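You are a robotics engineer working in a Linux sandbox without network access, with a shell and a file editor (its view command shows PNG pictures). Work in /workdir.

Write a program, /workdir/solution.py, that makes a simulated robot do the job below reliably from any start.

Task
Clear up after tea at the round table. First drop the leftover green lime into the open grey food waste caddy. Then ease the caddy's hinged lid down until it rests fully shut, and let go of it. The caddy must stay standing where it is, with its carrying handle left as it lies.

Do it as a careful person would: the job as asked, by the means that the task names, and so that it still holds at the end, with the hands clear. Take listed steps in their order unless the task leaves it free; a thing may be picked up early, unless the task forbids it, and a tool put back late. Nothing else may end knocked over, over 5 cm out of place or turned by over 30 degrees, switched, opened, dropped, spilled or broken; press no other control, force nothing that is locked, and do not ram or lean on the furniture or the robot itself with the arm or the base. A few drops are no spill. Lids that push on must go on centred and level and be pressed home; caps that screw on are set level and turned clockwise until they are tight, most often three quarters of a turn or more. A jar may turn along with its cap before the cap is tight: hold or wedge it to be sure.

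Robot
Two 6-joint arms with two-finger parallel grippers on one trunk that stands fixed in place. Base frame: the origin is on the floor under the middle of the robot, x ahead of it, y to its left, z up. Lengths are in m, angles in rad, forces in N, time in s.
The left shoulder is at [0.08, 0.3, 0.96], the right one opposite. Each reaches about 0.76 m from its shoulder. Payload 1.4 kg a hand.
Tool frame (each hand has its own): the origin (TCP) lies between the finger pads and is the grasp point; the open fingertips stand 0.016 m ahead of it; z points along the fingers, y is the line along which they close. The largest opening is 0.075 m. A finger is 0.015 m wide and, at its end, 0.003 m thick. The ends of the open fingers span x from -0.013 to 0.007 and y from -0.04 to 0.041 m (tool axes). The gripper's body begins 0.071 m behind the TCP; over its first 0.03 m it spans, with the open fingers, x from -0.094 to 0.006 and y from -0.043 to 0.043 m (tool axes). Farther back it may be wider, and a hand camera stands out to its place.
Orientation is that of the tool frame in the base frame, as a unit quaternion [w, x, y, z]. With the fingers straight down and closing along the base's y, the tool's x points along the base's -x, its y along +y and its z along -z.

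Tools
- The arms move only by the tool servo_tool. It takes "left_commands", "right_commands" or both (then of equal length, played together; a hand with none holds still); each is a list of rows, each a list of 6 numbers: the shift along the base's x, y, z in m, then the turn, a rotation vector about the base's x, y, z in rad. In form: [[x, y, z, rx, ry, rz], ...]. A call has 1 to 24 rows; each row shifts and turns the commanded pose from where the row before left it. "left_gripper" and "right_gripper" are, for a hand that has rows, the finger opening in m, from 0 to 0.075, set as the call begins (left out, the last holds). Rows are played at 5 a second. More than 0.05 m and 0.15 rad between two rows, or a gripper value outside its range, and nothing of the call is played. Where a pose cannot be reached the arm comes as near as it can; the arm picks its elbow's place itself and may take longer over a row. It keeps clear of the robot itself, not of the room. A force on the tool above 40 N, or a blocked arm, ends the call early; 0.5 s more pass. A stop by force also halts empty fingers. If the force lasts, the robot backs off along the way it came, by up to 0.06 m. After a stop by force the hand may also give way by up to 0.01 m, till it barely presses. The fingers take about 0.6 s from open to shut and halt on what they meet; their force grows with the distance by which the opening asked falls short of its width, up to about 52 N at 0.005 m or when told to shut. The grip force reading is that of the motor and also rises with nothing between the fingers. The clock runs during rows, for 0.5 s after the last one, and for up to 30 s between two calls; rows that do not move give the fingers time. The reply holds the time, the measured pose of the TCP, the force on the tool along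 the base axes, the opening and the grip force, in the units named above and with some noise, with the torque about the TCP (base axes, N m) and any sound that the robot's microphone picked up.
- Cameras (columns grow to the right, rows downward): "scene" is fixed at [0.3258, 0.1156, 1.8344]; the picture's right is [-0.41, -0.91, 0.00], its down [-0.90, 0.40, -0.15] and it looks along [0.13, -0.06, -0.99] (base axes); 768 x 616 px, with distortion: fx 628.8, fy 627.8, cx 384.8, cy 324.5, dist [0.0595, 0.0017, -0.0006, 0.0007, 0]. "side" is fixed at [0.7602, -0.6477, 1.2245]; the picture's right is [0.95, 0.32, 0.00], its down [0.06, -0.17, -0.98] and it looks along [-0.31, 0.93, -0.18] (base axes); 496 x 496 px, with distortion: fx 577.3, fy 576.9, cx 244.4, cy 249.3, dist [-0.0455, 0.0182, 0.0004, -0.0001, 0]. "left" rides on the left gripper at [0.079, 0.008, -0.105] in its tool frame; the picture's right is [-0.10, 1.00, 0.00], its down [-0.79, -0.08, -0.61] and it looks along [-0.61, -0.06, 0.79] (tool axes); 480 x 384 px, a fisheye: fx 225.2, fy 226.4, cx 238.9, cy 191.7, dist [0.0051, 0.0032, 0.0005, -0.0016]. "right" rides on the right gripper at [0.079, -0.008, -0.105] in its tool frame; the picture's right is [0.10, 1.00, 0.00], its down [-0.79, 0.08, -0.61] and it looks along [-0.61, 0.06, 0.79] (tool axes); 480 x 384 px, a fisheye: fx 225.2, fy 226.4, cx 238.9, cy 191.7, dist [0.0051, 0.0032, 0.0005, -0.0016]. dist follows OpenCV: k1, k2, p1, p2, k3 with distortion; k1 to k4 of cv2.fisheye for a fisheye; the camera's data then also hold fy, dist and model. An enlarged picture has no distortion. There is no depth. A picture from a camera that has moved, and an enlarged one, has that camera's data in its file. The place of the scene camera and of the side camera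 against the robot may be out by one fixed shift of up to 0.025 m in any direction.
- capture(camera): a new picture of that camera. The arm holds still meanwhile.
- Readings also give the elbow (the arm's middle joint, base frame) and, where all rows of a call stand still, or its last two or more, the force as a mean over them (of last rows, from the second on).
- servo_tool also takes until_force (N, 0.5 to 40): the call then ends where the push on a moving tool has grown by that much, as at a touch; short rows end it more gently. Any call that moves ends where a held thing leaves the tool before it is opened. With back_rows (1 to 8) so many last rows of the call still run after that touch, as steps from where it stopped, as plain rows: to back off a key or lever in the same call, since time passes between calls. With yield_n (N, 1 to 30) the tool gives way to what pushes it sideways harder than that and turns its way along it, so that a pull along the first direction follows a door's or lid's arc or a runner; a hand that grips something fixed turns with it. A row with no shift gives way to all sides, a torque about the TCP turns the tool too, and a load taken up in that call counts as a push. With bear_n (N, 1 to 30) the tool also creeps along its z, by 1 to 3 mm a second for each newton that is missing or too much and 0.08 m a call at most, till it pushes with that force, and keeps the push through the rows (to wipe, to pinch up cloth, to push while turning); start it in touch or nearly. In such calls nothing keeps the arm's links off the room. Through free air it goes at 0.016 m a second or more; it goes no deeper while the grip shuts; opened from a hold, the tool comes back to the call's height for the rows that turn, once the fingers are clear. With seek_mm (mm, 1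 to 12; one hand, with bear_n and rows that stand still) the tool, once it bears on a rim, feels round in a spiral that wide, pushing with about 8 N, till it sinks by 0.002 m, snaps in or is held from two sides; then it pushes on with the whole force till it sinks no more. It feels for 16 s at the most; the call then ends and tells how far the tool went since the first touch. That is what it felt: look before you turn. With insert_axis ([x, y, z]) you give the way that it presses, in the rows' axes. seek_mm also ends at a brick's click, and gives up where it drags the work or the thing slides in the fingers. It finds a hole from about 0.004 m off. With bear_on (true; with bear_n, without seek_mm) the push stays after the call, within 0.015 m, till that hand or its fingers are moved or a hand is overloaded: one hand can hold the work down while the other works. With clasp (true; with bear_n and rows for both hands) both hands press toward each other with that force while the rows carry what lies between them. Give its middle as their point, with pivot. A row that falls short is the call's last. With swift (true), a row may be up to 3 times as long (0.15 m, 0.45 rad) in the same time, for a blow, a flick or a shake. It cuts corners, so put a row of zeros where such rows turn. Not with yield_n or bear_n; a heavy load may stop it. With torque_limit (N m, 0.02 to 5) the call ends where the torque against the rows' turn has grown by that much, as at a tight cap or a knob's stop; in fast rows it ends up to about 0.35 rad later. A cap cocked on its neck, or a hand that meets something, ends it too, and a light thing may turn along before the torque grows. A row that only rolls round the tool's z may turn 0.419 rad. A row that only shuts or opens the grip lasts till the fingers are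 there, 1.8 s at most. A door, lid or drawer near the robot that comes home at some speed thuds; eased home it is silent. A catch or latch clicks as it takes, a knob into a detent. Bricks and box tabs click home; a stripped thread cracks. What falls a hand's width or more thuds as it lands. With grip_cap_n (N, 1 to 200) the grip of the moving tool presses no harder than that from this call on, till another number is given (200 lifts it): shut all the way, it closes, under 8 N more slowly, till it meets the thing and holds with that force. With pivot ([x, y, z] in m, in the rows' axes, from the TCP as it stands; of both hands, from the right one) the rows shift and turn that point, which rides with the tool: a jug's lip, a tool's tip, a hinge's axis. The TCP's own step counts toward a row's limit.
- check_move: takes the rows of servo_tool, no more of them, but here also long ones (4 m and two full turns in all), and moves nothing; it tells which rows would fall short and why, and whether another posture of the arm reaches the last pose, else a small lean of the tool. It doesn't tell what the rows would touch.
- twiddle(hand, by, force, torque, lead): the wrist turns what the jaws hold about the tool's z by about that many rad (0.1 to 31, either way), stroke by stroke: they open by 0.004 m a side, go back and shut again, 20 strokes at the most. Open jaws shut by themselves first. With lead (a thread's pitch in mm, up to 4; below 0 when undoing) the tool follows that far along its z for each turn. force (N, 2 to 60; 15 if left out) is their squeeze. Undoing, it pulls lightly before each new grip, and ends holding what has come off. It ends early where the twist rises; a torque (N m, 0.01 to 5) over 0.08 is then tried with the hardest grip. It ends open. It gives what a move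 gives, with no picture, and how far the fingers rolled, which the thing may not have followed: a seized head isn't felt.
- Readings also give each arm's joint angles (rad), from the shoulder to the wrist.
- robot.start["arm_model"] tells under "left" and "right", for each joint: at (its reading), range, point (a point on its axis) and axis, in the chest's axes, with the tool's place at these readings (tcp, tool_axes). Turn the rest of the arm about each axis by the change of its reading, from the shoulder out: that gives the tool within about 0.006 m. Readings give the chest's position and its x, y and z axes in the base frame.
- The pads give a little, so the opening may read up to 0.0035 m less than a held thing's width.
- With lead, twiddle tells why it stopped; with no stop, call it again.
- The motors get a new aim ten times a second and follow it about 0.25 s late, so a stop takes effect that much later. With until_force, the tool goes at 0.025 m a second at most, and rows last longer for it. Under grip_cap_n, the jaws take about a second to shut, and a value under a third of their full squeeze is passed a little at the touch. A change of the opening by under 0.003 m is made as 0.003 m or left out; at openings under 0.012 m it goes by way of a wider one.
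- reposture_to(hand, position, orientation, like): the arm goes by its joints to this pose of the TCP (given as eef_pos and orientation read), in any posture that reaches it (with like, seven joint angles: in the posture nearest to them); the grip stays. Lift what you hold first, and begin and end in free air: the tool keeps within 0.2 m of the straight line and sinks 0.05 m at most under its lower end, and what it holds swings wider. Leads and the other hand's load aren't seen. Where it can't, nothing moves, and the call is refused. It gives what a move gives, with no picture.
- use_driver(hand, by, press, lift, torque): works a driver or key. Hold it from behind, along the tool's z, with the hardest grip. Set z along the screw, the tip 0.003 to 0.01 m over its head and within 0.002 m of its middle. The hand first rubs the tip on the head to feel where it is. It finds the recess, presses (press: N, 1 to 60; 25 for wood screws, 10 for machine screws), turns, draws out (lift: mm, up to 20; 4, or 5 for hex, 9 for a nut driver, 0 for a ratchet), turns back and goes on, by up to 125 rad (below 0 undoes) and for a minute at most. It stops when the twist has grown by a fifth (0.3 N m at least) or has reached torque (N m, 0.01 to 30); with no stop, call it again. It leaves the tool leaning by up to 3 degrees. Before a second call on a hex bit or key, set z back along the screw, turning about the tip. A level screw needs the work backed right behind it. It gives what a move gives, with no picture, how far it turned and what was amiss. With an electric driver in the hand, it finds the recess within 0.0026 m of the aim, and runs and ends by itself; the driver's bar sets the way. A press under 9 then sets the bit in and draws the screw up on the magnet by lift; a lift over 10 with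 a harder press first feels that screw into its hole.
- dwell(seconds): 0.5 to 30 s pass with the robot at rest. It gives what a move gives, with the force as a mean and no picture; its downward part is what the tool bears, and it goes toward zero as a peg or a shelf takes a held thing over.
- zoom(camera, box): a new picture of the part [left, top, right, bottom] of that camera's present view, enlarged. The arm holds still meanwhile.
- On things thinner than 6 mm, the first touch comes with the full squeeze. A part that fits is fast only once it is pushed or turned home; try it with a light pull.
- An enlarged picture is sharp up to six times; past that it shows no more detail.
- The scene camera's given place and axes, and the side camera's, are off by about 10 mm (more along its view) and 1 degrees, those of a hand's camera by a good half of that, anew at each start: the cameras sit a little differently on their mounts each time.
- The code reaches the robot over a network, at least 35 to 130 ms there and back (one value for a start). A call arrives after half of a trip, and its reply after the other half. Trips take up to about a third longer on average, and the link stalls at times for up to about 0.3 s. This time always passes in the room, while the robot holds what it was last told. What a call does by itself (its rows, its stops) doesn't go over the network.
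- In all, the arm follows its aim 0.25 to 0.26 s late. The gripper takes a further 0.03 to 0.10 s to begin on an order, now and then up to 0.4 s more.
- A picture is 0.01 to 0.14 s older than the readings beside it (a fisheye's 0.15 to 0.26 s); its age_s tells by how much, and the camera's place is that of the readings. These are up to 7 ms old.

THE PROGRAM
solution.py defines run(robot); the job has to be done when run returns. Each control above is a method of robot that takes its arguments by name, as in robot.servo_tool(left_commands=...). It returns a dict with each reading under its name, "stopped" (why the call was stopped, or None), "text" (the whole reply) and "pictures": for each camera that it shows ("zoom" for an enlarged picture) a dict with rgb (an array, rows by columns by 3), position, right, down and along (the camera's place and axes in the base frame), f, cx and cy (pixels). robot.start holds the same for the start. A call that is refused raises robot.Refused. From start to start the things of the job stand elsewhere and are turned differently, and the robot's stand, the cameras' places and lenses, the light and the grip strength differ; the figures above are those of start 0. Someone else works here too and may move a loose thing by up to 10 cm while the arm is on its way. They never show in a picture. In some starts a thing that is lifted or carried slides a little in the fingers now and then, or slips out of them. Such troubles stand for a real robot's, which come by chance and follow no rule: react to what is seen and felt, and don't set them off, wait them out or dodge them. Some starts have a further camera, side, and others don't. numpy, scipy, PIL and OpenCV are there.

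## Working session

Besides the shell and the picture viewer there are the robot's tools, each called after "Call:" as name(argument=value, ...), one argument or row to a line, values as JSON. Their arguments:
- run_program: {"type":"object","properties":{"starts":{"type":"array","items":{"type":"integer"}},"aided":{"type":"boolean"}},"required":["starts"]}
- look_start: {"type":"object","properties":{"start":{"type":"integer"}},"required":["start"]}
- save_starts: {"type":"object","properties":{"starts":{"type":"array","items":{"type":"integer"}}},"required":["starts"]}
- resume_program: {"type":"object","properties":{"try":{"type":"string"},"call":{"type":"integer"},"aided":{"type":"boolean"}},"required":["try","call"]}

Start 0 reads:
clock: 0.0
left_eef_pos: [0.3991, 0.2997, 0.8848]
left_orientation: [0.004, 0.004, 1.0, 0.003]
left_wrist_force: [0.2, -0.6, -0.1]
left_ft_torque: [0.02, -0.02, -0.03]
left_opening: 0.0751
left_grip_force: 0.1
left_joint angles: [0.005, 0.466, 0.0, 1.627, 1.04, 1.576, -0.005]
left_elbow: [0.1988, 0.2989, 1.1959]
right_eef_pos: [0.3991, -0.3024, 0.8841]
right_orientation: [0.004, -0.001, 1.0, -0.003]
right_wrist_force: [0.1, 0.4, -0.1]
right_ft_torque: [-0.01, -0.02, 0.04]
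right_opening: 0.0751
right_grip_force: 0.0
right_joint angles: [-0.003, 0.468, 0.0, 1.627, 1.038, 1.576, -0.005]
right_elbow: [0.1991, -0.3009, 1.1961]
chest position: [0.0, -0.0001, 0.96]
chest axes: [[1.0, 0.0, 0.0], [0.0, 1.0, 0.0], [0.0, 0.0, 1.0]]
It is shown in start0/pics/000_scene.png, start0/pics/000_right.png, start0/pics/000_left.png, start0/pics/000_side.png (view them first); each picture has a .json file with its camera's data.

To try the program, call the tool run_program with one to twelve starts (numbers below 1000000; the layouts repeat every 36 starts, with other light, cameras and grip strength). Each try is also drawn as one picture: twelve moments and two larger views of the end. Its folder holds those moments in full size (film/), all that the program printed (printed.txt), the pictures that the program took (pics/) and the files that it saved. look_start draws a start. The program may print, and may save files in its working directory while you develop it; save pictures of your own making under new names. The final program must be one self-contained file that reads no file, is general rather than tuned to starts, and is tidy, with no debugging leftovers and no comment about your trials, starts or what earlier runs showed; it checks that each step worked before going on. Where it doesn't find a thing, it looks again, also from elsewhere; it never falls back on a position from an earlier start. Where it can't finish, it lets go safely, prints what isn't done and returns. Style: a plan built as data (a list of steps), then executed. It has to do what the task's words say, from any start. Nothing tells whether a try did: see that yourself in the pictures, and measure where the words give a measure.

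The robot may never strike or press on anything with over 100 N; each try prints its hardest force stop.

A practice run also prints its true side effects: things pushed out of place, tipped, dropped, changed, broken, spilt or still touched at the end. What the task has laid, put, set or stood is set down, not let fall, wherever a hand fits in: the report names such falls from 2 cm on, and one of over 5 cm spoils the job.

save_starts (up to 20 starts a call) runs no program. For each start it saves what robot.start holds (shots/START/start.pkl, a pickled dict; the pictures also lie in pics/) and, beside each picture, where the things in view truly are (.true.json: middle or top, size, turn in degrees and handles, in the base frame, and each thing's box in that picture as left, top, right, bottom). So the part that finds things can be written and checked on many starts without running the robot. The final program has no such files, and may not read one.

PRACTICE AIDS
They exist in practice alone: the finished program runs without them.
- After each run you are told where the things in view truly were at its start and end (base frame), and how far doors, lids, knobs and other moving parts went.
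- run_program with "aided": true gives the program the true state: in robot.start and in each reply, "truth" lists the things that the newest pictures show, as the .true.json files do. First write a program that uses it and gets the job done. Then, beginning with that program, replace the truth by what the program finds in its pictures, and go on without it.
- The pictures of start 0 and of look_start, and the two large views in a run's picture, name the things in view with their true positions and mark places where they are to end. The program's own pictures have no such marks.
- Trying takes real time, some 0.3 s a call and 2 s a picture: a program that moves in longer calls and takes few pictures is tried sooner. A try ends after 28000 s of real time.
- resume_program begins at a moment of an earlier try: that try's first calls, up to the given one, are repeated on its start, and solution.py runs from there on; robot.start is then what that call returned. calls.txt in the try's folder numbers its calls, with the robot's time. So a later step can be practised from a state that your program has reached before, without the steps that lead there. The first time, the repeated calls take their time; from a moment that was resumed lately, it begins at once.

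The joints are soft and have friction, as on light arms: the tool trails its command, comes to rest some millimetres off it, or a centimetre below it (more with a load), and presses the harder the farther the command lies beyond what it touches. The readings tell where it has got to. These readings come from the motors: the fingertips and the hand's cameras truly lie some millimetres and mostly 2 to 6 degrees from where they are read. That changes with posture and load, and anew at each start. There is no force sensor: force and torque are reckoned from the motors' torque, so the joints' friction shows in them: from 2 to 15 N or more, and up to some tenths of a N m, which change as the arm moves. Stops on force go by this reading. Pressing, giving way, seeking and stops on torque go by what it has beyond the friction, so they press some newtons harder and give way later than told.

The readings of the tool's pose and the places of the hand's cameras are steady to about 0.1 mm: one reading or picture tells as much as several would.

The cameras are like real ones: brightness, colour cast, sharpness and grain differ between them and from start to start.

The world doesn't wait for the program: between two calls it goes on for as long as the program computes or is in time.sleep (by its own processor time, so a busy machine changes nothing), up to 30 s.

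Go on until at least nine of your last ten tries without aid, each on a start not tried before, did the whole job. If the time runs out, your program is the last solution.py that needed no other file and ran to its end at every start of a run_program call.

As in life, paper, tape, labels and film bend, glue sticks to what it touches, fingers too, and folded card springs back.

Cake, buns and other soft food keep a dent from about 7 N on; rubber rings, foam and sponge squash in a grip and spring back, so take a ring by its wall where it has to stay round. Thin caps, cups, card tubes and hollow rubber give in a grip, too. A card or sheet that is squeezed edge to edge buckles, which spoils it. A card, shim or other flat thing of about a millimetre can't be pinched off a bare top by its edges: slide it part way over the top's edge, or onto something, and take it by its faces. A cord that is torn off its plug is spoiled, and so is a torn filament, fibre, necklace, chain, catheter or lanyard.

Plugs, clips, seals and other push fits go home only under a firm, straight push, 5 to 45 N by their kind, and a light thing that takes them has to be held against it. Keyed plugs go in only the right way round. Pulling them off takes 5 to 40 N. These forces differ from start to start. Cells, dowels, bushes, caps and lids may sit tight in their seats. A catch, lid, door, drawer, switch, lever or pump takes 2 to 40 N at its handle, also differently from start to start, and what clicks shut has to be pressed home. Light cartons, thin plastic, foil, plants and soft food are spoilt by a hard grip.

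```bash
cd /workdir; ls -laR . | head -50; cat start0/pics/*.json; nproc; free -g; python3 -V; pip list 2>/dev/null
```

```text
.:
total 16
drwxr-xr-x  4 agent agent 4096 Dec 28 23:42 .
drwxr-xr-x 22 root  root  4096 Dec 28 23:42 ..
drwxr-xr-x  2 agent agent 4096 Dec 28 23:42 pics
drwxr-xr-x  3 agent agent 4096 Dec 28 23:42 start0

./pics:
total 8
drwxr-xr-x 2 agent agent 4096 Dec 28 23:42 .
drwxr-xr-x 4 agent agent 4096 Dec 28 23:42 ..

./start0:
total 12
drwxr-xr-x 3 agent agent 4096 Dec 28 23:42 .
drwxr-xr-x 4 agent agent 4096 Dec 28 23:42 ..
drwxr-xr-x 2 agent agent 4096 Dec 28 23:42 pics

./start0/pics:
total 1536
drwxr-xr-x 2 agent agent   4096 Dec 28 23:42 .
drwxr-xr-x 3 agent agent   4096 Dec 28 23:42 ..
-rw-r--r-- 1 agent agent    273 Jan  1  1970 000_left.json
-rw-r--r-- 1 agent agent 267595 Jan  1  1970 000_left.png
-rw-r--r-- 1 agent agent    276 Jan  1  1970 000_right.json
-rw-r--r-- 1 agent agent 231547 Jan  1  1970 000_right.png
-rw-r--r-- 1 agent agent    277 Jan  1  1970 000_scene.json
-rw-r--r-- 1 agent agent 706778 Jan  1  1970 000_scene.png
-rw-r--r-- 1 agent agent    277 Jan  1  1970 000_side.json
-rw-r--r-- 1 agent agent 332328 Jan  1  1970 000_side.png
{"position": [0.3178, 0.3068, 0.9893], "right": [0.1078, 0.9942, 0.0059], "down": [0.7811, -0.0883, 0.6182], "along": [0.6152, -0.062, -0.786], "f": 225.2, "cx": 238.9, "cy": 191.7, "fy": 226.4, "dist": [0.0051, 0.0032, 0.0005, -0.0016], "model": "fisheye", "age_s": 0.223}{"position": [0.3193, -0.3103, 0.9886], "right": [-0.0975, 0.9952, -0.0061], "down": [0.7827, 0.0805, 0.6171], "along": [0.6147, 0.0554, -0.7869], "f": 225.2, "cx": 238.9, "cy": 191.7, "fy": 226.4, "dist": [0.0051, 0.0032, 0.0005, -0.0016], "model": "fisheye", "age_s": 0.177}{"position": [0.3258, 0.1156, 1.8344], "right": [-0.4056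, -0.9141, 0.0], "down": [-0.9043, 0.4013, -0.1457], "along": [0.1332, -0.0591, -0.9893], "f": 628.8, "cx": 384.8, "cy": 324.5, "fy": 627.8, "dist": [0.0595, 0.0017, -0.0006, 0.0007, 0], "model": "radial", "age_s": 0.072}{"position": [0.7602, -0.6477, 1.2245], "right": [0.9482, 0.3178, 0.0], "down": [0.0568, -0.1695, -0.9839], "along": [-0.3126, 0.9329, -0.1787], "f": 577.3, "cx": 244.4, "cy": 249.3, "fy": 576.9, "dist": [-0.0455, 0.0182, 0.0004, -0.0001, 0], "model": "radial", "age_s": 0.053}2
               total        used        free      shared  buff/cache   available
Mem:               3           0           3           0           0           3
Swap:              0           0           0
Python 3.13.15
```

View /workdir/start0/pics/000_scene.png

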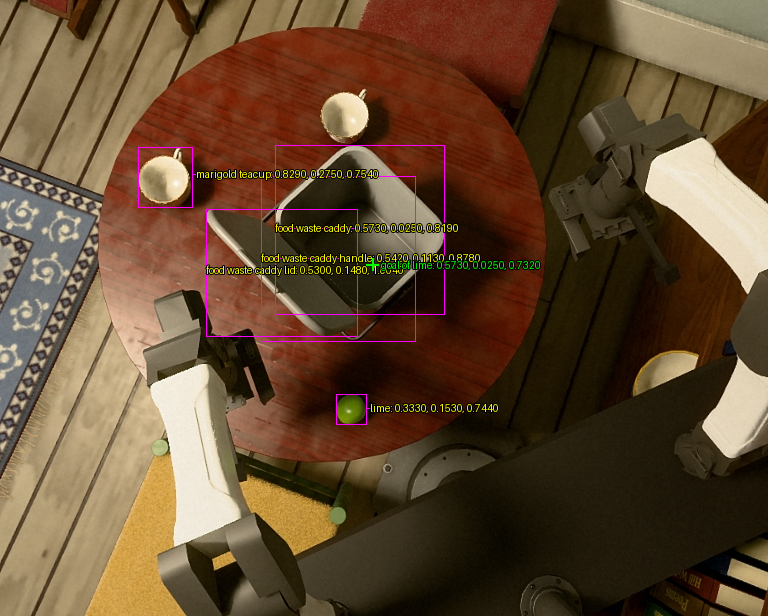

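View /workdir/start0/pics/000_right.png

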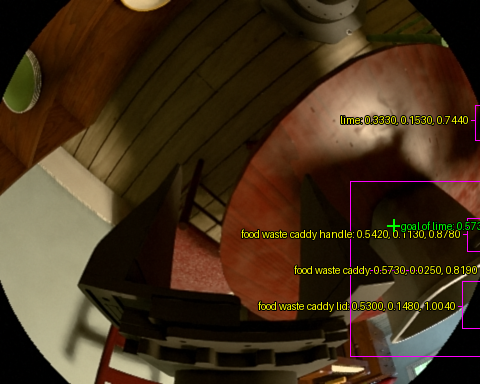

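View /workdir/start0/pics/000_left.png

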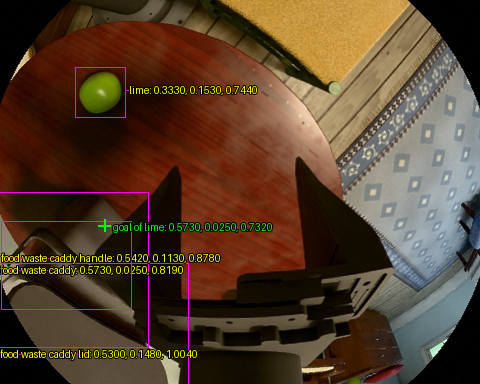

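View /workdir/start0/pics/000_side.png

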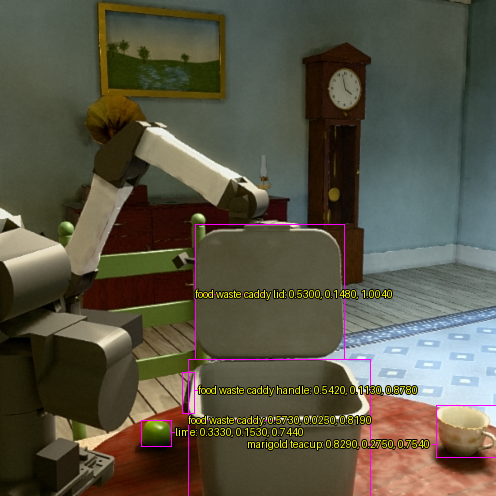

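Call:
save_starts(
  starts=[0,1,2,3,4,5,6,7,8,9,10,11,12,13,14,15,16,17,18,19],
)

```text
shots/0: start.pkl, pics/000_scene.true.json, pics/000_right.true.json, pics/000_left.true.json, pics/000_side.true.json
shots/1: start.pkl, pics/000_scene.true.json, pics/000_right.true.json, pics/000_left.true.json, pics/000_side.true.json
shots/2: start.pkl, pics/000_scene.true.json, pics/000_right.true.json, pics/000_left.true.json, pics/000_side.true.json
shots/3: start.pkl, pics/000_scene.true.json, pics/000_right.true.json, pics/000_left.true.json, pics/000_side.true.json
shots/4: start.pkl, pics/000_scene.true.json, pics/000_right.true.json, pics/000_left.true.json, pics/000_side.true.json
shots/5: start.pkl, pics/000_scene.true.json, pics/000_right.true.json, pics/000_left.true.json, pics/000_side.true.json
shots/6: start.pkl, pics/000_scene.true.json, pics/000_right.true.json, pics/000_left.true.json, pics/000_side.true.json
shots/7: start.pkl, pics/000_scene.true.json, pics/000_right.true.json, pics/000_left.true.json, pics/000_side.true.json
shots/8: start.pkl, pics/000_scene.true.json, pics/000_right.true.json, pics/000_left.true.json, pics/000_side.true.json
shots/9: start.pkl, pics/000_scene.true.json, pics/000_right.true.json, pics/000_left.true.json, pics/000_side.true.json
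shots/10: start.pkl, pics/000_scene.true.json, pics/000_right.true.json, pics/000_left.true.json, pics/000_side.true.json
shots/11: start.pkl, pics/000_scene.true.json, pics/000_right.true.json, pics/000_left.true.json, pics/000_side.true.json
shots/12: start.pkl, pics/000_scene.true.json, pics/000_right.true.json, pics/000_left.true.json, pics/000_side.true.json
shots/13: start.pkl, pics/000_scene.true.json, pics/000_right.true.json, pics/000_left.true.json, pics/000_side.true.json
shots/14: start.pkl, pics/000_scene.true.json, pics/000_right.true.json, pics/000_left.true.json, pics/000_side.true.json
shots/15: start.pkl, pics/000_scene.true.json, pics/000_right.true.json, pics/000_left.true.json, pics/000_side.true.json
shots/16: start.pkl, pics/000_scene.true.json, pics/000_right.true.json, pics/000_left.true.json, pics/000_side.true.json
shots/17: start.pkl, pics/000_scene.true.json, pics/000_right.true.json, pics/000_left.true.json, pics/000_side.true.json
shots/18: start.pkl, pics/000_scene.true.json, pics/000_right.true.json, pics/000_left.true.json, pics/000_side.true.json
shots/19: start.pkl, pics/000_scene.true.json, pics/000_right.true.json, pics/000_left.true.json, pics/000_side.true.json
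```

```bash
cd /workdir; ls -R shots/0 shots/1; cat shots/0/pics/*.true.json; python3 -c "
import pickle
d=pickle.load(open('shots/0/start.pkl','rb'))
for k,v in d.items():
    if k=='pictures':
        for c,p in v.items(): print(c,{a:(b if a!='rgb' else b.shape) for a,b in p.items()})
    else: print(k,v)
"; python3 -c "
import numpy,scipy,cv2,PIL; print(numpy.__version__,scipy.__version__,cv2.__version__,PIL.__version__)"
```

```text
shots/0:
pics
start.pkl

shots/0/pics:
000_left.json
000_left.png
000_left.true.json
000_right.json
000_right.png
000_right.true.json
000_scene.json
000_scene.png
000_scene.true.json
000_side.json
000_side.png
000_side.true.json

shots/1:
pics
start.pkl

shots/1/pics:
000_left.json
000_left.png
000_left.true.json
000_right.json
000_right.png
000_right.true.json
000_scene.json
000_scene.png
000_scene.true.json
000_side.json
000_side.png
000_side.true.json
{"time_s": 0.0, "things": [{"name": "lime", "centre": [0.333, 0.153, 0.744], "size": [0.052, 0.05, 0.048], "yaw": 72.0, "tilt": 34, "foot_top_z": [0.707, 0.78], "box": [75, 67, 125, 117]}, {"name": "food waste caddy", "centre": [0.573, 0.025, 0.819], "size": [0.216, 0.19, 0.188], "yaw": 20.0, "tilt": 0, "foot_top_z": [0.725, 0.913], "box": [-13, 192, 148, 347]}, {"name": "food waste caddy lid", "centre": [0.53, 0.148, 1.004], "handles": [[0.52, 0.175, 1.1]], "moves": "turns", "axis": [-0.94, -0.34, 0.0], "pivot": [0.542, 0.114, 0.914], "now": 108.0, "shut_open": [0.0, 108.0], "box": [-12, 263, 188, 447]}, {"name": "food waste caddy handle", "centre": [0.542, 0.113, 0.878], "handles": [[0.531, 0.144, 0.876]], "moves": "turns", "axis": [0.94, 0.34, 0.0], "pivot": [0.573, 0.025, 0.885], "now": -94.0, "shut_open": [-94.0, 94.0], "box": [1, 221, 131, 309]}, {"name": "marigold teacup", "centre":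 [0.829, 0.275, 0.754], "size": [0.107, 0.084, 0.059], "yaw": -43.0, "tilt": 0, "foot_top_z": [0.725, 0.784]}]}{"time_s": 0.0, "things": [{"name": "lime", "centre": [0.333, 0.153, 0.744], "size": [0.052, 0.05, 0.048], "yaw": 72.0, "tilt": 34, "foot_top_z": [0.707, 0.78], "box": [475, 105, 493, 140]}, {"name": "food waste caddy", "centre": [0.573, 0.025, 0.819], "size": [0.216, 0.19, 0.188], "yaw": 20.0, "tilt": 0, "foot_top_z": [0.725, 0.913], "box": [350, 181, 497, 356]}, {"name": "food waste caddy lid", "centre": [0.53, 0.148, 1.004], "handles": [[0.52, 0.175, 1.1]], "moves": "turns", "axis": [-0.94, -0.34, 0.0], "pivot": [0.542, 0.114, 0.914], "now": 108.0, "shut_open": [0.0, 108.0], "box": [462, 281, 486, 328]}, {"name": "food waste caddy handle", "centre": [0.542, 0.113, 0.878], "handles": [[0.531, 0.144, 0.876]], "moves": "turns", "axis": [0.94, 0.34, 0.0], "pivot": [0.573, 0.025, 0.885], "now": -94.0, "shut_open": [-94.0, 94.0], "box": [467, 218, 496, 251]}, {"name": "marigold teacup", "centre": [0.829, 0.275, 0.754], "size": [0.107, 0.084, 0.059], "yaw": -43.0, "tilt": 0, "foot_top_z": [0.725, 0.784]}]}{"time_s": 0.0, "things": [{"name": "lime", "centre": [0.333, 0.153, 0.744], "size": [0.052, 0.05, 0.048], "yaw": 72.0, "tilt": 34, "foot_top_z": [0.707, 0.78], "box": [336, 394, 366, 424]}, {"name": "food waste caddy", "centre": [0.573, 0.025, 0.819], "size": [0.216, 0.19, 0.188], "yaw": 20.0, "tilt": 0, "foot_top_z": [0.725, 0.913], "box": [275, 145, 444, 314]}, {"name": "food waste caddy lid", "centre": [0.53, 0.148, 1.004], "handles": [[0.52, 0.175, 1.1]], "moves": "turns", "axis": [-0.94, -0.34, 0.0], "pivot": [0.542, 0.114, 0.914], "now": 108.0, "shut_open": [0.0, 108.0], "box": [206, 209, 357, 336]}, {"name": "food waste caddy handle", "centre": [0.542, 0.113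, 0.878], "handles": [[0.531, 0.144, 0.876]], "moves": "turns", "axis": [0.94, 0.34, 0.0], "pivot": [0.573, 0.025, 0.885], "now": -94.0, "shut_open": [-94.0, 94.0], "box": [261, 176, 415, 341]}, {"name": "marigold teacup", "centre": [0.829, 0.275, 0.754], "size": [0.107, 0.084, 0.059], "yaw": -43.0, "tilt": 0, "foot_top_z": [0.725, 0.784], "box": [138, 147, 192, 207]}]}{"time_s": 0.0, "things": [{"name": "lime", "centre": [0.333, 0.153, 0.744], "size": [0.052, 0.05, 0.048], "yaw": 72.0, "tilt": 34, "foot_top_z": [0.707, 0.78], "box": [141, 420, 171, 446]}, {"name": "food waste caddy", "centre": [0.573, 0.025, 0.819], "size": [0.216, 0.19, 0.188], "yaw": 20.0, "tilt": 0, "foot_top_z": [0.725, 0.913], "box": [188, 359, 370, 505]}, {"name": "food waste caddy lid", "centre": [0.53, 0.148, 1.004], "handles": [[0.52, 0.175, 1.1]], "moves": "turns", "axis": [-0.94, -0.34, 0.0], "pivot": [0.542, 0.114, 0.914], "now": 108.0, "shut_open": [0.0, 108.0], "box": [195, 224, 344, 359]}, {"name": "food waste caddy handle", "centre": [0.542, 0.113, 0.878], "handles": [[0.531, 0.144, 0.876]], "moves": "turns", "axis": [0.94, 0.34, 0.0], "pivot": [0.573, 0.025, 0.885], "now": -94.0, "shut_open": [-94.0, 94.0], "box": [182, 372, 194, 413]}, {"name": "marigold teacup", "centre": [0.829, 0.275, 0.754], "size": [0.107, 0.084, 0.059], "yaw": -43.0, "tilt": 0, "foot_top_z": [0.725, 0.784], "box": [436, 405, 497, 457]}]}stopped None
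text clock: 0.0
left_eef_pos: [0.3991, 0.2997, 0.8848]
left_orientation: [0.004, 0.004, 1.0, 0.003]
left_wrist_force: [0.2, -0.6, -0.1]
left_ft_torque: [0.02, -0.02, -0.03]
left_opening: 0.0751
left_grip_force: 0.1
left_joint angles: [0.005, 0.466, 0.0, 1.627, 1.04, 1.576, -0.005]
left_elbow: [0.1988, 0.2989, 1.1959]
right_eef_pos: [0.3991, -0.3024, 0.8841]
right_orientation: [0.004, -0.001, 1.0, -0.003]
right_wrist_force: [0.1, 0.4, -0.1]
right_ft_torque: [-0.01, -0.02, 0.04]
right_opening: 0.0751
right_grip_force: 0.0
right_joint angles: [-0.003, 0.468, 0.0, 1.627, 1.038, 1.576, -0.005]
right_elbow: [0.1991, -0.3009, 1.1961]
chest position: [0.0, -0.0001, 0.96]
chest axes: [[1.0, 0.0, 0.0], [0.0, 1.0, 0.0], [0.0, 0.0, 1.0]]
clock 0.0
left_eef_pos [0.3991, 0.2997, 0.8848]
left_orientation [0.004, 0.004, 1.0, 0.003]
left_wrist_force [0.2, -0.6, -0.1]
left_ft_torque [0.02, -0.02, -0.03]
left_opening 0.0751
left_grip_force 0.1
left_joint angles [0.005, 0.466, 0.0, 1.627, 1.04, 1.576, -0.005]
left_elbow [0.1988, 0.2989, 1.1959]
right_eef_pos [0.3991, -0.3024, 0.8841]
right_orientation [0.004, -0.001, 1.0, -0.003]
right_wrist_force [0.1, 0.4, -0.1]
right_ft_torque [-0.01, -0.02, 0.04]
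right_opening 0.0751
right_grip_force 0.0
right_joint angles [-0.003, 0.468, 0.0, 1.627, 1.038, 1.576, -0.005]
right_elbow [0.1991, -0.3009, 1.1961]
chest position [0.0, -0.0001, 0.96]
chest axes [[1.0, 0.0, 0.0], [0.0, 1.0, 0.0], [0.0, 0.0, 1.0]]
scene {'position': array([0.3258, 0.1156, 1.8344]), 'right': array([-0.4056, -0.9141,  0.    ]), 'down': array([-0.9043,  0.4013, -0.1457]), 'along': array([ 0.1332, -0.0591, -0.9893]), 'f': 628.8, 'cx': 384.8, 'cy': 324.5, 'fy': 627.8, 'dist': array([ 0.0595,  0.0017, -0.0006,  0.0007,  0.    ]), 'model': 'radial', 'age_s': 0.072, 'rgb': (616, 768, 3)}
right {'position': array([ 0.3193, -0.3103,  0.9886]), 'right': array([-0.0975,  0.9952, -0.0061]), 'down': array([0.7827, 0.0805, 0.6171]), 'along': array([ 0.6147,  0.0554, -0.7869]), 'f': 225.2, 'cx': 238.9, 'cy': 191.7, 'fy': 226.4, 'dist': array([ 0.0051,  0.0032,  0.0005, -0.0016]), 'model': 'fisheye', 'age_s': 0.177, 'rgb': (384, 480, 3)}
left {'position': array([0.3178, 0.3068, 0.9893]), 'right': array([0.1078, 0.9942, 0.0059]), 'down': array([ 0.7811, -0.0883,  0.6182]), 'along': array([ 0.6152, -0.062 , -0.786 ]), 'f': 225.2, 'cx': 238.9, 'cy': 191.7, 'fy': 226.4, 'dist': array([ 0.0051,  0.0032,  0.0005, -0.0016]), 'model': 'fisheye', 'age_s': 0.223, 'rgb': (384, 480, 3)}
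side {'position': array([ 0.7602, -0.6477,  1.2245]), 'right': array([0.9482, 0.3178, 0.    ]), 'down': array([ 0.0568, -0.1695, -0.9839]), 'along': array([-0.3126,  0.9329, -0.1787]), 'f': 577.3, 'cx': 244.4, 'cy': 249.3, 'fy': 576.9, 'dist': array([-0.0455,  0.0182,  0.0004, -0.0001,  0.    ]), 'model': 'radial', 'age_s': 0.053, 'rgb': (496, 496, 3)}
arm_model {'left': {'at': [0.00454, 0.46618, 0.0, 1.627, 1.03952, 1.57673, -0.00471], 'range': [[-2.58309, 3.01942], [-1.53589, 2.05949], [0.0, 0.0], [0.03491, 3.05433], [-1.53589, 1.53589], [0.03491, 3.10669], [-2.05949, 2.05949]], 'point': [[0.06, 0.3, -0.0409], [0.08, 0.2999, 0.0], [0.08, 0.2999, 0.0], [0.1987, 0.2993, 0.2358], [0.4409, 0.2982, 0.1656], [0.4811, 0.2981, 0.0919], [0.4419, 0.2985, 0.0563]], 'axis': [[0.0, 0.0, -1.0], [0.0046, 1.0, 0.0], [0.0, 0.0, 0.0], [0.0046, 1.0, 0.0], [0.0046, 1.0, 0.0], [1.0, -0.0046, 0.0089], [-0.0089, -0.0058, 0.9999]], 'slides': [False, False, False, False, False, False, False], 'tcp': [0.3991, 0.2996, -0.0751], 'tool_axes': [[-0.9999, 0.0093, -0.0089], [0.0092, 0.9999, 0.0059], [0.0089, 0.0058, -0.9999]]}, 'right': {'at': [-0.00436, 0.46845, 0.0, 1.62717, 1.03865, 1.57551, -0.00559], 'range': [[-2.58309, 3.01942], [-1.53589, 2.05949], [0.0, 0.0], [0.03491, 3.05433], [-1.53589, 1.53589], [0.03491, 3.10669], [-2.05949, 2.05949]], 'point': [[0.06, -0.3, -0.0409], [0.08, -0.3001, 0.0], [0.08, -0.3001, 0.0], [0.1992, -0.3006, 0.2356], [0.4413, -0.3016, 0.1647], [0.4813, -0.3018, 0.091], [0.4421, -0.3018, 0.0554]], 'axis': [[0.0, 0.0, 1.0], [0.0044, 1.0, 0.0], [0.0, 0.0, 0.0], [0.0044, 1.0, 0.0], [0.0044, 1.0, 0.0], [-1.0, 0.0044, -0.0074], [0.0074, -0.0047, -1.0]], 'slides': [False, False, False, False, False, False, False], 'tcp': [0.3991, -0.3025, -0.0759], 'tool_axes': [[-1.0, -0.0013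, -0.0074], [-0.0013, 1.0, -0.0047], [0.0074, -0.0047, -1.0]]}}
2.3.5 1.16.1 4.12.0 12.3.0
```

Call:
save_starts(
  starts=[20,21,22,23,24,25,26,27,28,29,30,31,32,33,34,35],
)

```text
shots/20: start.pkl, pics/000_scene.true.json, pics/000_right.true.json, pics/000_left.true.json, pics/000_side.true.json
shots/21: start.pkl, pics/000_scene.true.json, pics/000_right.true.json, pics/000_left.true.json, pics/000_side.true.json
shots/22: start.pkl, pics/000_scene.true.json, pics/000_right.true.json, pics/000_left.true.json, pics/000_side.true.json
shots/23: start.pkl, pics/000_scene.true.json, pics/000_right.true.json, pics/000_left.true.json, pics/000_side.true.json
shots/24: start.pkl, pics/000_scene.true.json, pics/000_right.true.json, pics/000_left.true.json, pics/000_side.true.json
shots/25: start.pkl, pics/000_scene.true.json, pics/000_right.true.json, pics/000_left.true.json, pics/000_side.true.json
shots/26: start.pkl, pics/000_scene.true.json, pics/000_right.true.json, pics/000_left.true.json, pics/000_side.true.json
shots/27: start.pkl, pics/000_scene.true.json, pics/000_right.true.json, pics/000_left.true.json, pics/000_side.true.json
shots/28: start.pkl, pics/000_scene.true.json, pics/000_right.true.json, pics/000_left.true.json, pics/000_side.true.json
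shots/29: start.pkl, pics/000_scene.true.json, pics/000_right.true.json, pics/000_left.true.json, pics/000_side.true.json
shots/30: start.pkl, pics/000_scene.true.json, pics/000_right.true.json, pics/000_left.true.json, pics/000_side.true.json
shots/31: start.pkl, pics/000_scene.true.json, pics/000_right.true.json, pics/000_left.true.json, pics/000_side.true.json
shots/32: start.pkl, pics/000_scene.true.json, pics/000_right.true.json, pics/000_left.true.json, pics/000_side.true.json
shots/33: start.pkl, pics/000_scene.true.json, pics/000_right.true.json, pics/000_left.true.json, pics/000_side.true.json
shots/34: start.pkl, pics/000_scene.true.json, pics/000_right.true.json, pics/000_left.true.json, pics/000_side.true.json
shots/35: start.pkl, pics/000_scene.true.json, pics/000_right.true.json, pics/000_left.true.json, pics/000_side.true.json
```

```bash
cd /workdir; mkdir -p dev; cat > dev/tab.py <<'E'
import json,pickle,sys,glob,os
for s in sorted(int(x) for x in os.listdir('shots')):
    T={}
    for f in glob.glob(f'shots/{s}/pics/*.true.json'):
        for t in json.load(open(f))['things']: T[t['name']]=t
    d=pickle.load(open(f'shots/{s}/start.pkl','rb'))
    c=T['food waste caddy'];l=T['food waste caddy lid'];h=T['food waste caddy handle'];m=T['lime']
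    print(s,list(d['pictures']),'L',d['left_eef_pos'],'R',d['right_eef_pos'],'chest',d['chest position'])
    print('   lime',m['centre'],m['size'],'caddy',c['centre'],c['size'],c['yaw'],c['foot_top_z'])
    print('   lid',l['pivot'],l['axis'],l['now'],l['shut_open'],l['handles'],'handle',h['now'],h['shut_open'],h['pivot'])
    print('   other',[(k,v['centre']) for k,v in T.items() if 'caddy' not in k and k!='lime'])
E
python3 dev/tab.py
cat > dev/sheet.py <<'E'
import pickle,sys,cv2,numpy as np
cam=sys.argv[1]; out=sys.argv[2]; ss=[int(x) for x in sys.argv[3:]]
ims=[]
for s in ss:
    d=pickle.load(open(f'shots/{s}/start.pkl','rb'))
    if cam not in d['pictures']: continue
    im=d['pictures'][cam]['rgb'][...,::-1].copy()
    im=cv2.resize(im,(512,410))
    cv2.putText(im,str(s),(5,25),0,0.9,(0,255,255),2)
    ims.append(im)
while len(ims)%4: ims.append(np.zeros_like(ims[0]))
cv2.imwrite(out,np.vstack([np.hstack(ims[i:i+4]) for i in range(0,len(ims),4)]))
E
python3 dev/sheet.py scene dev/s0.png $(seq 0 11); python3 dev/sheet.py scene dev/s1.png $(seq 12 23); python3 dev/sheet.py scene dev/s2.png $(seq 24 35)
```

```text
0 ['scene', 'right', 'left', 'side'] L [0.3991, 0.2997, 0.8848] R [0.3991, -0.3024, 0.8841] chest [0.0, -0.0001, 0.96]
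   lime [0.333, 0.153, 0.744] [0.052, 0.05, 0.048] caddy [0.573, 0.025, 0.819] [0.216, 0.19, 0.188] 20.0 [0.725, 0.913]
   lid [0.542, 0.114, 0.914] [-0.94, -0.34, 0.0] 108.0 [0.0, 108.0] [[0.52, 0.175, 1.1]] handle -94.0 [-94.0, 94.0] [0.573, 0.025, 0.885]
   other [('marigold teacup', [0.829, 0.275, 0.754])]
1 ['scene', 'right', 'left', 'side'] L [0.3996, 0.3007, 0.8854] R [0.3942, -0.3013, 0.8844] chest [-0.0001, 0.0, 0.9601]
   lime [0.472, 0.072, 0.744] [0.052, 0.05, 0.048] caddy [0.565, -0.146, 0.819] [0.216, 0.19, 0.188] -117.0 [0.725, 0.913]
   lid [0.649, -0.19, 0.914] [0.46, 0.89, 0.0] 108.0 [0.0, 108.0] [[0.706, -0.22, 1.1]] handle -94.0 [-94.0, 94.0] [0.565, -0.146, 0.885]
   other [('cornflower teacup', [0.778, -0.259, 0.754])]
2 ['scene', 'right', 'left', 'side'] L [0.3982, 0.3007, 0.8858] R [0.3973, -0.2977, 0.8845] chest [0.0, 0.0001, 0.9601]
   lime [0.463, 0.041, 0.744] [0.052, 0.05, 0.048] caddy [0.6, -0.132, 0.819] [0.216, 0.19, 0.188] -49.0 [0.725, 0.913]
   lid [0.672, -0.07, 0.914] [-0.65, 0.76, 0.0] 108.0 [0.0, 108.0] [[0.721, -0.028, 1.1]] handle -94.0 [-94.0, 94.0] [0.6, -0.132, 0.885]
   other [('cornflower teacup', [0.791, -0.271, 0.754])]
3 ['scene', 'right', 'left', 'side'] L [0.397, 0.3004, 0.8856] R [0.3977, -0.2984, 0.8844] chest [0.0001, 0.0, 0.96]
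   lime [0.437, -0.015, 0.744] [0.052, 0.05, 0.048] caddy [0.548, -0.139, 0.819] [0.216, 0.19, 0.188] 26.0 [0.725, 0.913]
   lid [0.507, -0.054, 0.914] [-0.9, -0.44, 0.0] 108.0 [0.0, 108.0] [[0.479, 0.004, 1.1]] handle -94.0 [-94.0, 94.0] [0.548, -0.139, 0.885]
   other [('cornflower teacup', [0.723, -0.283, 0.754])]
4 ['scene', 'right', 'left', 'side'] L [0.3973, 0.3007, 0.8856] R [0.3985, -0.2989, 0.8845] chest [-0.0001, 0.0, 0.9599]
   lime [0.371, -0.02, 0.744] [0.052, 0.05, 0.048] caddy [0.566, -0.054, 0.819] [0.216, 0.19, 0.188] -122.0 [0.725, 0.913]
   lid [0.647, -0.104, 0.914] [0.52, 0.85, 0.0] 108.0 [0.0, 108.0] [[0.701, -0.137, 1.1]] handle -94.0 [-94.0, 94.0] [0.566, -0.054, 0.885]
   other [('cornflower teacup', [0.724, -0.204, 0.754])]
5 ['scene', 'right', 'left', 'side'] L [0.3968, 0.2997, 0.8851] R [0.3986, -0.299, 0.8842] chest [0.0, 0.0001, 0.9601]
   lime [0.437, 0.243, 0.744] [0.052, 0.05, 0.048] caddy [0.626, 0.037, 0.819] [0.216, 0.19, 0.188] -52.0 [0.725, 0.913]
   lid [0.701, 0.096, 0.914] [-0.61, 0.79, 0.0] 108.0 [0.0, 108.0] [[0.752, 0.135, 1.1]] handle -94.0 [-94.0, 94.0] [0.626, 0.037, 0.885]
   other [('cornflower teacup', [0.77, -0.094, 0.754]), ('marigold teacup', [0.829, 0.275, 0.754])]
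6 ['scene', 'right', 'left', 'side'] L [0.3936, 0.2995, 0.8913] R [0.3973, -0.2978, 0.8848] chest [-0.0001, 0.0, 0.9599]
   lime [0.358, 0.112, 0.744] [0.052, 0.05, 0.048] caddy [0.437, -0.038, 0.819] [0.216, 0.19, 0.188] -40.0 [0.725, 0.913]
   lid [0.499, 0.034, 0.914] [-0.76, 0.65, 0.0] 108.0 [0.0, 108.0] [[0.54, 0.083, 1.1]] handle -94.0 [-94.0, 94.0] [0.437, -0.038, 0.885]
   other [('cornflower teacup', [0.641, -0.121, 0.754])]
7 ['scene', 'right', 'left', 'side'] L [0.3968, 0.2994, 0.8851] R [0.3974, -0.2974, 0.8848] chest [-0.0001, -0.0, 0.96]
   lime [0.474, 0.099, 0.744] [0.052, 0.05, 0.048] caddy [0.534, -0.067, 0.819] [0.216, 0.19, 0.188] -45.0 [0.725, 0.913]
   lid [0.601, 0.0, 0.914] [-0.71, 0.71, 0.0] 108.0 [0.0, 108.0] [[0.647, 0.046, 1.1]] handle -94.0 [-94.0, 94.0] [0.534, -0.067, 0.885]
   other [('cornflower teacup', [0.71, -0.19, 0.754])]
8 ['scene', 'right', 'left', 'side'] L [0.3988, 0.2972, 0.8858] R [0.3996, -0.2971, 0.8852] chest [0.0001, 0.0, 0.9599]
   lime [0.374, 0.06, 0.744] [0.052, 0.05, 0.048] caddy [0.506, -0.098, 0.819] [0.216, 0.19, 0.188] -89.0 [0.725, 0.913]
   lid [0.601, -0.096, 0.914] [-0.02, 1.0, 0.0] 108.0 [0.0, 108.0] [[0.666, -0.095, 1.1]] handle -94.0 [-94.0, 94.0] [0.506, -0.098, 0.885]
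   other [('cornflower teacup', [0.77, -0.165, 0.754])]
9 ['scene', 'right', 'left', 'side'] L [0.3977, 0.3031, 0.8852] R [0.3967, -0.2977, 0.8842] chest [-0.0, 0.0001, 0.9601]
   lime [0.35, 0.108, 0.744] [0.052, 0.05, 0.048] caddy [0.614, 0.066, 0.819] [0.216, 0.19, 0.188] -80.0 [0.725, 0.913]
   lid [0.708, 0.083, 0.914] [-0.18, 0.98, 0.0] 108.0 [0.0, 108.0] [[0.771, 0.094, 1.1]] handle -94.0 [-94.0, 94.0] [0.614, 0.066, 0.885]
   other []
10 ['scene', 'right', 'left', 'side'] L [0.397, 0.2998, 0.8855] R [0.3975, -0.3025, 0.8844] chest [-0.0, -0.0001, 0.9598]
   lime [0.486, 0.133, 0.744] [0.052, 0.05, 0.048] caddy [0.676, 0.027, 0.819] [0.216, 0.19, 0.188] 27.0 [0.725, 0.913]
   lid [0.633, 0.112, 0.914] [-0.89, -0.45, 0.0] 108.0 [0.0, 108.0] [[0.605, 0.169, 1.1]] handle -94.0 [-94.0, 94.0] [0.676, 0.027, 0.885]
   other [('cornflower teacup', [0.754, -0.181, 0.754])]
11 ['scene', 'right', 'left', 'side'] L [0.3975, 0.3033, 0.8851] R [0.3966, -0.2984, 0.8842] chest [0.0001, -0.0, 0.96]
   lime [0.638, 0.26, 0.744] [0.052, 0.05, 0.048] caddy [0.658, 0.027, 0.819] [0.216, 0.19, 0.188] 24.0 [0.725, 0.913]
   lid [0.619, 0.114, 0.914] [-0.91, -0.41, 0.0] 108.0 [0.0, 108.0] [[0.593, 0.172, 1.1]] handle -94.0 [-94.0, 94.0] [0.658, 0.027, 0.885]
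   other []
12 ['scene', 'right', 'left', 'side'] L [0.3971, 0.3003, 0.8852] R [0.3972, -0.3009, 0.8844] chest [0.0002, 0.0001, 0.9598]
   lime [0.371, 0.047, 0.744] [0.052, 0.05, 0.048] caddy [0.56, -0.137, 0.819] [0.216, 0.19, 0.188] -78.0 [0.725, 0.913]
   lid [0.653, -0.118, 0.914] [-0.21, 0.98, 0.0] 108.0 [0.0, 108.0] [[0.716, -0.104, 1.1]] handle -94.0 [-94.0, 94.0] [0.56, -0.137, 0.885]
   other [('cornflower teacup', [0.8, -0.206, 0.754])]
13 ['scene', 'right', 'left', 'side'] L [0.3974, 0.3028, 0.8856] R [0.3978, -0.3026, 0.8843] chest [0.0, -0.0001, 0.9601]
   lime [0.429, 0.066, 0.744] [0.052, 0.05, 0.048] caddy [0.566, -0.118, 0.819] [0.216, 0.19, 0.188] -26.0 [0.725, 0.913]
   lid [0.607, -0.032, 0.914] [-0.9, 0.43, 0.0] 108.0 [0.0, 108.0] [[0.635, 0.026, 1.1]] handle -94.0 [-94.0, 94.0] [0.566, -0.118, 0.885]
   other [('cornflower teacup', [0.758, -0.239, 0.754])]
14 ['scene', 'right', 'left', 'side'] L [0.3973, 0.2998, 0.8852] R [0.3984, -0.2971, 0.8841] chest [-0.0, 0.0001, 0.9598]
   lime [0.454, 0.215, 0.744] [0.052, 0.05, 0.048] caddy [0.655, 0.095, 0.819] [0.216, 0.19, 0.188] -37.0 [0.725, 0.913]
   lid [0.712, 0.17, 0.914] [-0.8, 0.61, 0.0] 108.0 [0.0, 108.0] [[0.751, 0.222, 1.1]] handle -94.0 [-94.0, 94.0] [0.655, 0.095, 0.885]
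   other [('marigold teacup', [0.829, 0.275, 0.754])]
15 ['scene', 'right', 'left', 'side'] L [0.3984, 0.3007, 0.8877] R [0.3959, -0.3006, 0.8859] chest [-0.0001, -0.0001, 0.96]
   lime [0.324, 0.122, 0.744] [0.052, 0.05, 0.048] caddy [0.425, -0.045, 0.819] [0.216, 0.19, 0.188] -37.0 [0.725, 0.913]
   lid [0.482, 0.032, 0.914] [-0.8, 0.6, 0.0] 108.0 [0.0, 108.0] [[0.52, 0.083, 1.1]] handle -94.0 [-94.0, 94.0] [0.425, -0.045, 0.885]
   other [('cornflower teacup', [0.644, -0.124, 0.754])]
16 ['scene', 'right', 'left', 'side'] L [0.398, 0.2973, 0.8853] R [0.3979, -0.2973, 0.8843] chest [0.0001, -0.0002, 0.96]
   lime [0.752, 0.059, 0.744] [0.052, 0.05, 0.048] caddy [0.489, -0.06, 0.819] [0.216, 0.19, 0.188] 158.0 [0.725, 0.913]
   lid [0.452, -0.148, 0.914] [0.92, -0.38, 0.0] 108.0 [0.0, 108.0] [[0.428, -0.207, 1.1]] handle -94.0 [-94.0, 94.0] [0.489, -0.06, 0.885]
   other [('cornflower teacup', [0.369, -0.243, 0.754]), ('marigold teacup', [0.735, -0.298, 0.754])]
17 ['scene', 'right', 'left', 'side'] L [0.3972, 0.2998, 0.8849] R [0.3968, -0.3029, 0.8843] chest [-0.0, 0.0001, 0.96]
   lime [0.451, 0.07, 0.744] [0.052, 0.05, 0.048] caddy [0.593, -0.155, 0.819] [0.216, 0.19, 0.188] 16.0 [0.725, 0.913]
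   lid [0.567, -0.063, 0.914] [-0.96, -0.27, 0.0] 108.0 [0.0, 108.0] [[0.55, -0.002, 1.1]] handle -94.0 [-94.0, 94.0] [0.593, -0.155, 0.885]
   other [('cornflower teacup', [0.784, -0.265, 0.754])]
18 ['scene', 'right', 'left', 'side'] L [0.3983, 0.3006, 0.8857] R [0.394, -0.2983, 0.8848] chest [0.0, -0.0001, 0.9603]
   lime [0.43, 0.173, 0.744] [0.052, 0.05, 0.048] caddy [0.658, 0.092, 0.819] [0.216, 0.19, 0.188] -45.0 [0.725, 0.913]
   lid [0.725, 0.159, 0.914] [-0.71, 0.71, 0.0] 108.0 [0.0, 108.0] [[0.77, 0.205, 1.1]] handle -94.0 [-94.0, 94.0] [0.658, 0.092, 0.885]
   other [('marigold teacup', [0.829, 0.275, 0.754])]
19 ['scene', 'right', 'left', 'side'] L [0.3965, 0.3009, 0.885] R [0.3972, -0.3001, 0.8843] chest [-0.0, 0.0, 0.9598]
   lime [0.347, 0.009, 0.744] [0.052, 0.05, 0.048] caddy [0.613, -0.095, 0.819] [0.216, 0.19, 0.188] -35.0 [0.725, 0.913]
   lid [0.667, -0.017, 0.914] [-0.82, 0.57, 0.0] 108.0 [0.0, 108.0] [[0.704, 0.036, 1.1]] handle -94.0 [-94.0, 94.0] [0.613, -0.095, 0.885]
   other [('cornflower teacup', [0.762, -0.242, 0.754])]
20 ['scene', 'right', 'left', 'side'] L [0.3934, 0.2979, 0.8919] R [0.3979, -0.3025, 0.8846] chest [0.0001, 0.0001, 0.9599]
   lime [0.386, -0.022, 0.744] [0.052, 0.05, 0.048] caddy [0.646, -0.079, 0.819] [0.216, 0.19, 0.188] -125.0 [0.725, 0.913]
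   lid [0.724, -0.133, 0.914] [0.57, 0.82, 0.0] 108.0 [0.0, 108.0] [[0.777, -0.17, 1.1]] handle -94.0 [-94.0, 94.0] [0.646, -0.079, 0.885]
   other [('cornflower teacup', [0.777, -0.257, 0.754])]
21 ['scene', 'right', 'left', 'side'] L [0.3983, 0.2998, 0.891] R [0.3995, -0.3025, 0.8882] chest [0.0001, -0.0001, 0.9599]
   lime [0.36, 0.047, 0.744] [0.052, 0.05, 0.048] caddy [0.601, -0.042, 0.819] [0.216, 0.19, 0.188] -30.0 [0.725, 0.913]
   lid [0.648, 0.04, 0.914] [-0.87, 0.49, 0.0] 108.0 [0.0, 108.0] [[0.68, 0.096, 1.1]] handle -94.0 [-94.0, 94.0] [0.601, -0.042, 0.885]
   other [('cornflower teacup', [0.751, -0.184, 0.754])]
22 ['scene', 'right', 'left', 'side'] L [0.3956, 0.2993, 0.888] R [0.3991, -0.2979, 0.8846] chest [0.0001, 0.0, 0.96]
   lime [0.457, -0.029, 0.744] [0.052, 0.05, 0.048] caddy [0.652, 0.013, 0.819] [0.216, 0.19, 0.188] -123.0 [0.725, 0.913]
   lid [0.732, -0.038, 0.914] [0.54, 0.84, 0.0] 108.0 [0.0, 108.0] [[0.786, -0.073, 1.1]] handle -94.0 [-94.0, 94.0] [0.652, 0.013, 0.885]
   other [('cornflower teacup', [0.796, -0.139, 0.754])]
23 ['scene', 'right', 'left', 'side'] L [0.3957, 0.3008, 0.8882] R [0.3993, -0.2975, 0.8843] chest [-0.0, 0.0002, 0.9599]
   lime [0.477, 0.256, 0.744] [0.052, 0.05, 0.048] caddy [0.486, -0.049, 0.819] [0.216, 0.19, 0.188] -35.0 [0.725, 0.913]
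   lid [0.541, 0.029, 0.914] [-0.82, 0.58, 0.0] 108.0 [0.0, 108.0] [[0.578, 0.081, 1.1]] handle -94.0 [-94.0, 94.0] [0.486, -0.049, 0.885]
   other [('cornflower teacup', [0.762, -0.102, 0.754]), ('marigold teacup', [0.829, 0.275, 0.754])]
24 ['scene', 'right', 'left', 'side'] L [0.3939, 0.2994, 0.8914] R [0.394, -0.3028, 0.8843] chest [-0.0002, -0.0001, 0.9601]
   lime [0.367, 0.101, 0.744] [0.052, 0.05, 0.048] caddy [0.472, -0.057, 0.819] [0.216, 0.19, 0.188] -94.0 [0.725, 0.913]
   lid [0.567, -0.063, 0.914] [0.06, 1.0, 0.0] 108.0 [0.0, 108.0] [[0.631, -0.067, 1.1]] handle -94.0 [-94.0, 94.0] [0.472, -0.057, 0.885]
   other [('cornflower teacup', [0.624, -0.24, 0.754])]
25 ['scene', 'right', 'left', 'side'] L [0.3937, 0.2993, 0.8882] R [0.394, -0.2973, 0.8847] chest [0.0002, -0.0002, 0.96]
   lime [0.402, 0.121, 0.744] [0.052, 0.05, 0.048] caddy [0.503, -0.018, 0.819] [0.216, 0.19, 0.188] 31.0 [0.725, 0.913]
   lid [0.455, 0.064, 0.914] [-0.86, -0.51, 0.0] 108.0 [0.0, 108.0] [[0.422, 0.12, 1.1]] handle -94.0 [-94.0, 94.0] [0.503, -0.018, 0.885]
   other [('cornflower teacup', [0.657, -0.137, 0.754])]
26 ['scene', 'right', 'left', 'side'] L [0.3936, 0.2981, 0.8899] R [0.3971, -0.2995, 0.8842] chest [0.0, -0.0001, 0.96]
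   lime [0.557, 0.18, 0.744] [0.052, 0.05, 0.048] caddy [0.489, -0.052, 0.819] [0.216, 0.19, 0.188] -167.0 [0.725, 0.913]
   lid [0.509, -0.144, 0.914] [0.98, 0.22, 0.0] 108.0 [0.0, 108.0] [[0.523, -0.207, 1.1]] handle -94.0 [-94.0, 94.0] [0.489, -0.052, 0.885]
   other [('cornflower teacup', [0.342, -0.217, 0.754]), ('marigold teacup', [0.735, -0.298, 0.754])]
27 ['scene', 'right', 'left', 'side'] L [0.3976, 0.2999, 0.8856] R [0.3941, -0.3025, 0.8848] chest [0.0001, 0.0, 0.9599]
   lime [0.418, 0.046, 0.744] [0.052, 0.05, 0.048] caddy [0.609, -0.046, 0.819] [0.216, 0.19, 0.188] -54.0 [0.725, 0.913]
   lid [0.686, 0.01, 0.914] [-0.59, 0.81, 0.0] 108.0 [0.0, 108.0] [[0.738, 0.047, 1.1]] handle -94.0 [-94.0, 94.0] [0.609, -0.046, 0.885]
   other [('cornflower teacup', [0.693, -0.242, 0.754])]
28 ['scene', 'right', 'left', 'side'] L [0.3973, 0.302, 0.8849] R [0.3973, -0.3005, 0.8844] chest [-0.0003, 0.0, 0.9601]
   lime [0.334, 0.0, 0.744] [0.052, 0.05, 0.048] caddy [0.569, -0.118, 0.819] [0.216, 0.19, 0.188] 9.0 [0.725, 0.913]
   lid [0.555, -0.024, 0.914] [-0.99, -0.15, 0.0] 108.0 [0.0, 108.0] [[0.546, 0.04, 1.1]] handle -94.0 [-94.0, 94.0] [0.569, -0.118, 0.885]
   other [('cornflower teacup', [0.757, -0.237, 0.754])]
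29 ['scene', 'right', 'left', 'side'] L [0.3993, 0.3003, 0.8846] R [0.3976, -0.3023, 0.8845] chest [-0.0, 0.0001, 0.9598]
   lime [0.408, 0.112, 0.744] [0.052, 0.05, 0.048] caddy [0.544, -0.174, 0.819] [0.216, 0.19, 0.188] -54.0 [0.725, 0.913]
   lid [0.621, -0.118, 0.914] [-0.59, 0.81, 0.0] 108.0 [0.0, 108.0] [[0.673, -0.08, 1.1]] handle -94.0 [-94.0, 94.0] [0.544, -0.174, 0.885]
   other [('cornflower teacup', [0.775, -0.256, 0.754])]
30 ['scene', 'right', 'left', 'side'] L [0.3068, 0.3, 0.8848] R [0.3952, -0.2975, 0.8841] chest [-0.0001, -0.0001, 0.9601]
   lime [0.354, 0.188, 0.744] [0.052, 0.05, 0.048] caddy [0.505, 0.092, 0.819] [0.216, 0.19, 0.188] -40.0 [0.725, 0.913]
   lid [0.566, 0.165, 0.914] [-0.77, 0.64, 0.0] 108.0 [0.0, 108.0] [[0.607, 0.215, 1.1]] handle -94.0 [-94.0, 94.0] [0.505, 0.092, 0.885]
   other [('cornflower teacup', [0.632, -0.112, 0.754])]
31 ['scene', 'right', 'left', 'side'] L [0.3958, 0.301, 0.8855] R [0.3979, -0.3009, 0.8845] chest [0.0001, 0.0002, 0.96]
   lime [0.411, 0.013, 0.744] [0.052, 0.05, 0.048] caddy [0.532, -0.106, 0.819] [0.216, 0.19, 0.188] -44.0 [0.725, 0.913]
   lid [0.598, -0.038, 0.914] [-0.72, 0.69, 0.0] 108.0 [0.0, 108.0] [[0.642, 0.009, 1.1]] handle -94.0 [-94.0, 94.0] [0.532, -0.106, 0.885]
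   other [('cornflower teacup', [0.679, -0.256, 0.754])]
32 ['scene', 'right', 'left', 'side'] L [0.3983, 0.3014, 0.8857] R [0.3066, -0.3007, 0.8844] chest [0.0001, 0.0, 0.96]
   lime [0.431, 0.001, 0.744] [0.052, 0.05, 0.048] caddy [0.547, -0.216, 0.819] [0.216, 0.19, 0.188] -42.0 [0.725, 0.913]
   lid [0.61, -0.145, 0.914] [-0.74, 0.67, 0.0] 108.0 [0.0, 108.0] [[0.653, -0.097, 1.1]] handle -94.0 [-94.0, 94.0] [0.547, -0.216, 0.885]
   other [('cloth-bound book', [0.087, -0.66, 1.006])]
33 ['scene', 'right', 'left', 'side'] L [0.3957, 0.299, 0.8863] R [0.3968, -0.3027, 0.8844] chest [0.0001, -0.0004, 0.9599]
   lime [0.389, 0.004, 0.744] [0.052, 0.05, 0.048] caddy [0.581, -0.118, 0.819] [0.216, 0.19, 0.188] -58.0 [0.725, 0.913]
   lid [0.661, -0.068, 0.914] [-0.53, 0.85, 0.0] 108.0 [0.0, 108.0] [[0.716, -0.034, 1.1]] handle -94.0 [-94.0, 94.0] [0.581, -0.118, 0.885]
   other [('cornflower teacup', [0.689, -0.317, 0.754])]
34 ['scene', 'right', 'left', 'side'] L [0.3977, 0.3007, 0.8851] R [0.3966, -0.3, 0.8841] chest [-0.0, 0.0002, 0.9599]
   lime [0.394, -0.044, 0.744] [0.052, 0.05, 0.048] caddy [0.58, 0.037, 0.819] [0.216, 0.19, 0.188] -66.0 [0.725, 0.913]
   lid [0.667, 0.075, 0.914] [-0.41, 0.91, 0.0] 108.0 [0.0, 108.0] [[0.726, 0.101, 1.1]] handle -94.0 [-94.0, 94.0] [0.58, 0.037, 0.885]
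   other [('cornflower teacup', [0.801, -0.205, 0.754])]
35 ['scene', 'right', 'left', 'side'] L [0.3979, 0.3, 0.8853] R [0.3979, -0.2973, 0.8844] chest [0.0002, -0.0, 0.9602]
   lime [0.346, 0.11, 0.744] [0.052, 0.05, 0.048] caddy [0.561, -0.018, 0.819] [0.216, 0.19, 0.188] -118.0 [0.725, 0.913]
   lid [0.646, -0.062, 0.914] [0.46, 0.89, 0.0] 108.0 [0.0, 108.0] [[0.703, -0.092, 1.1]] handle -94.0 [-94.0, 94.0] [0.561, -0.018, 0.885]
   other [('marigold teacup', [0.829, 0.275, 0.754])]
```

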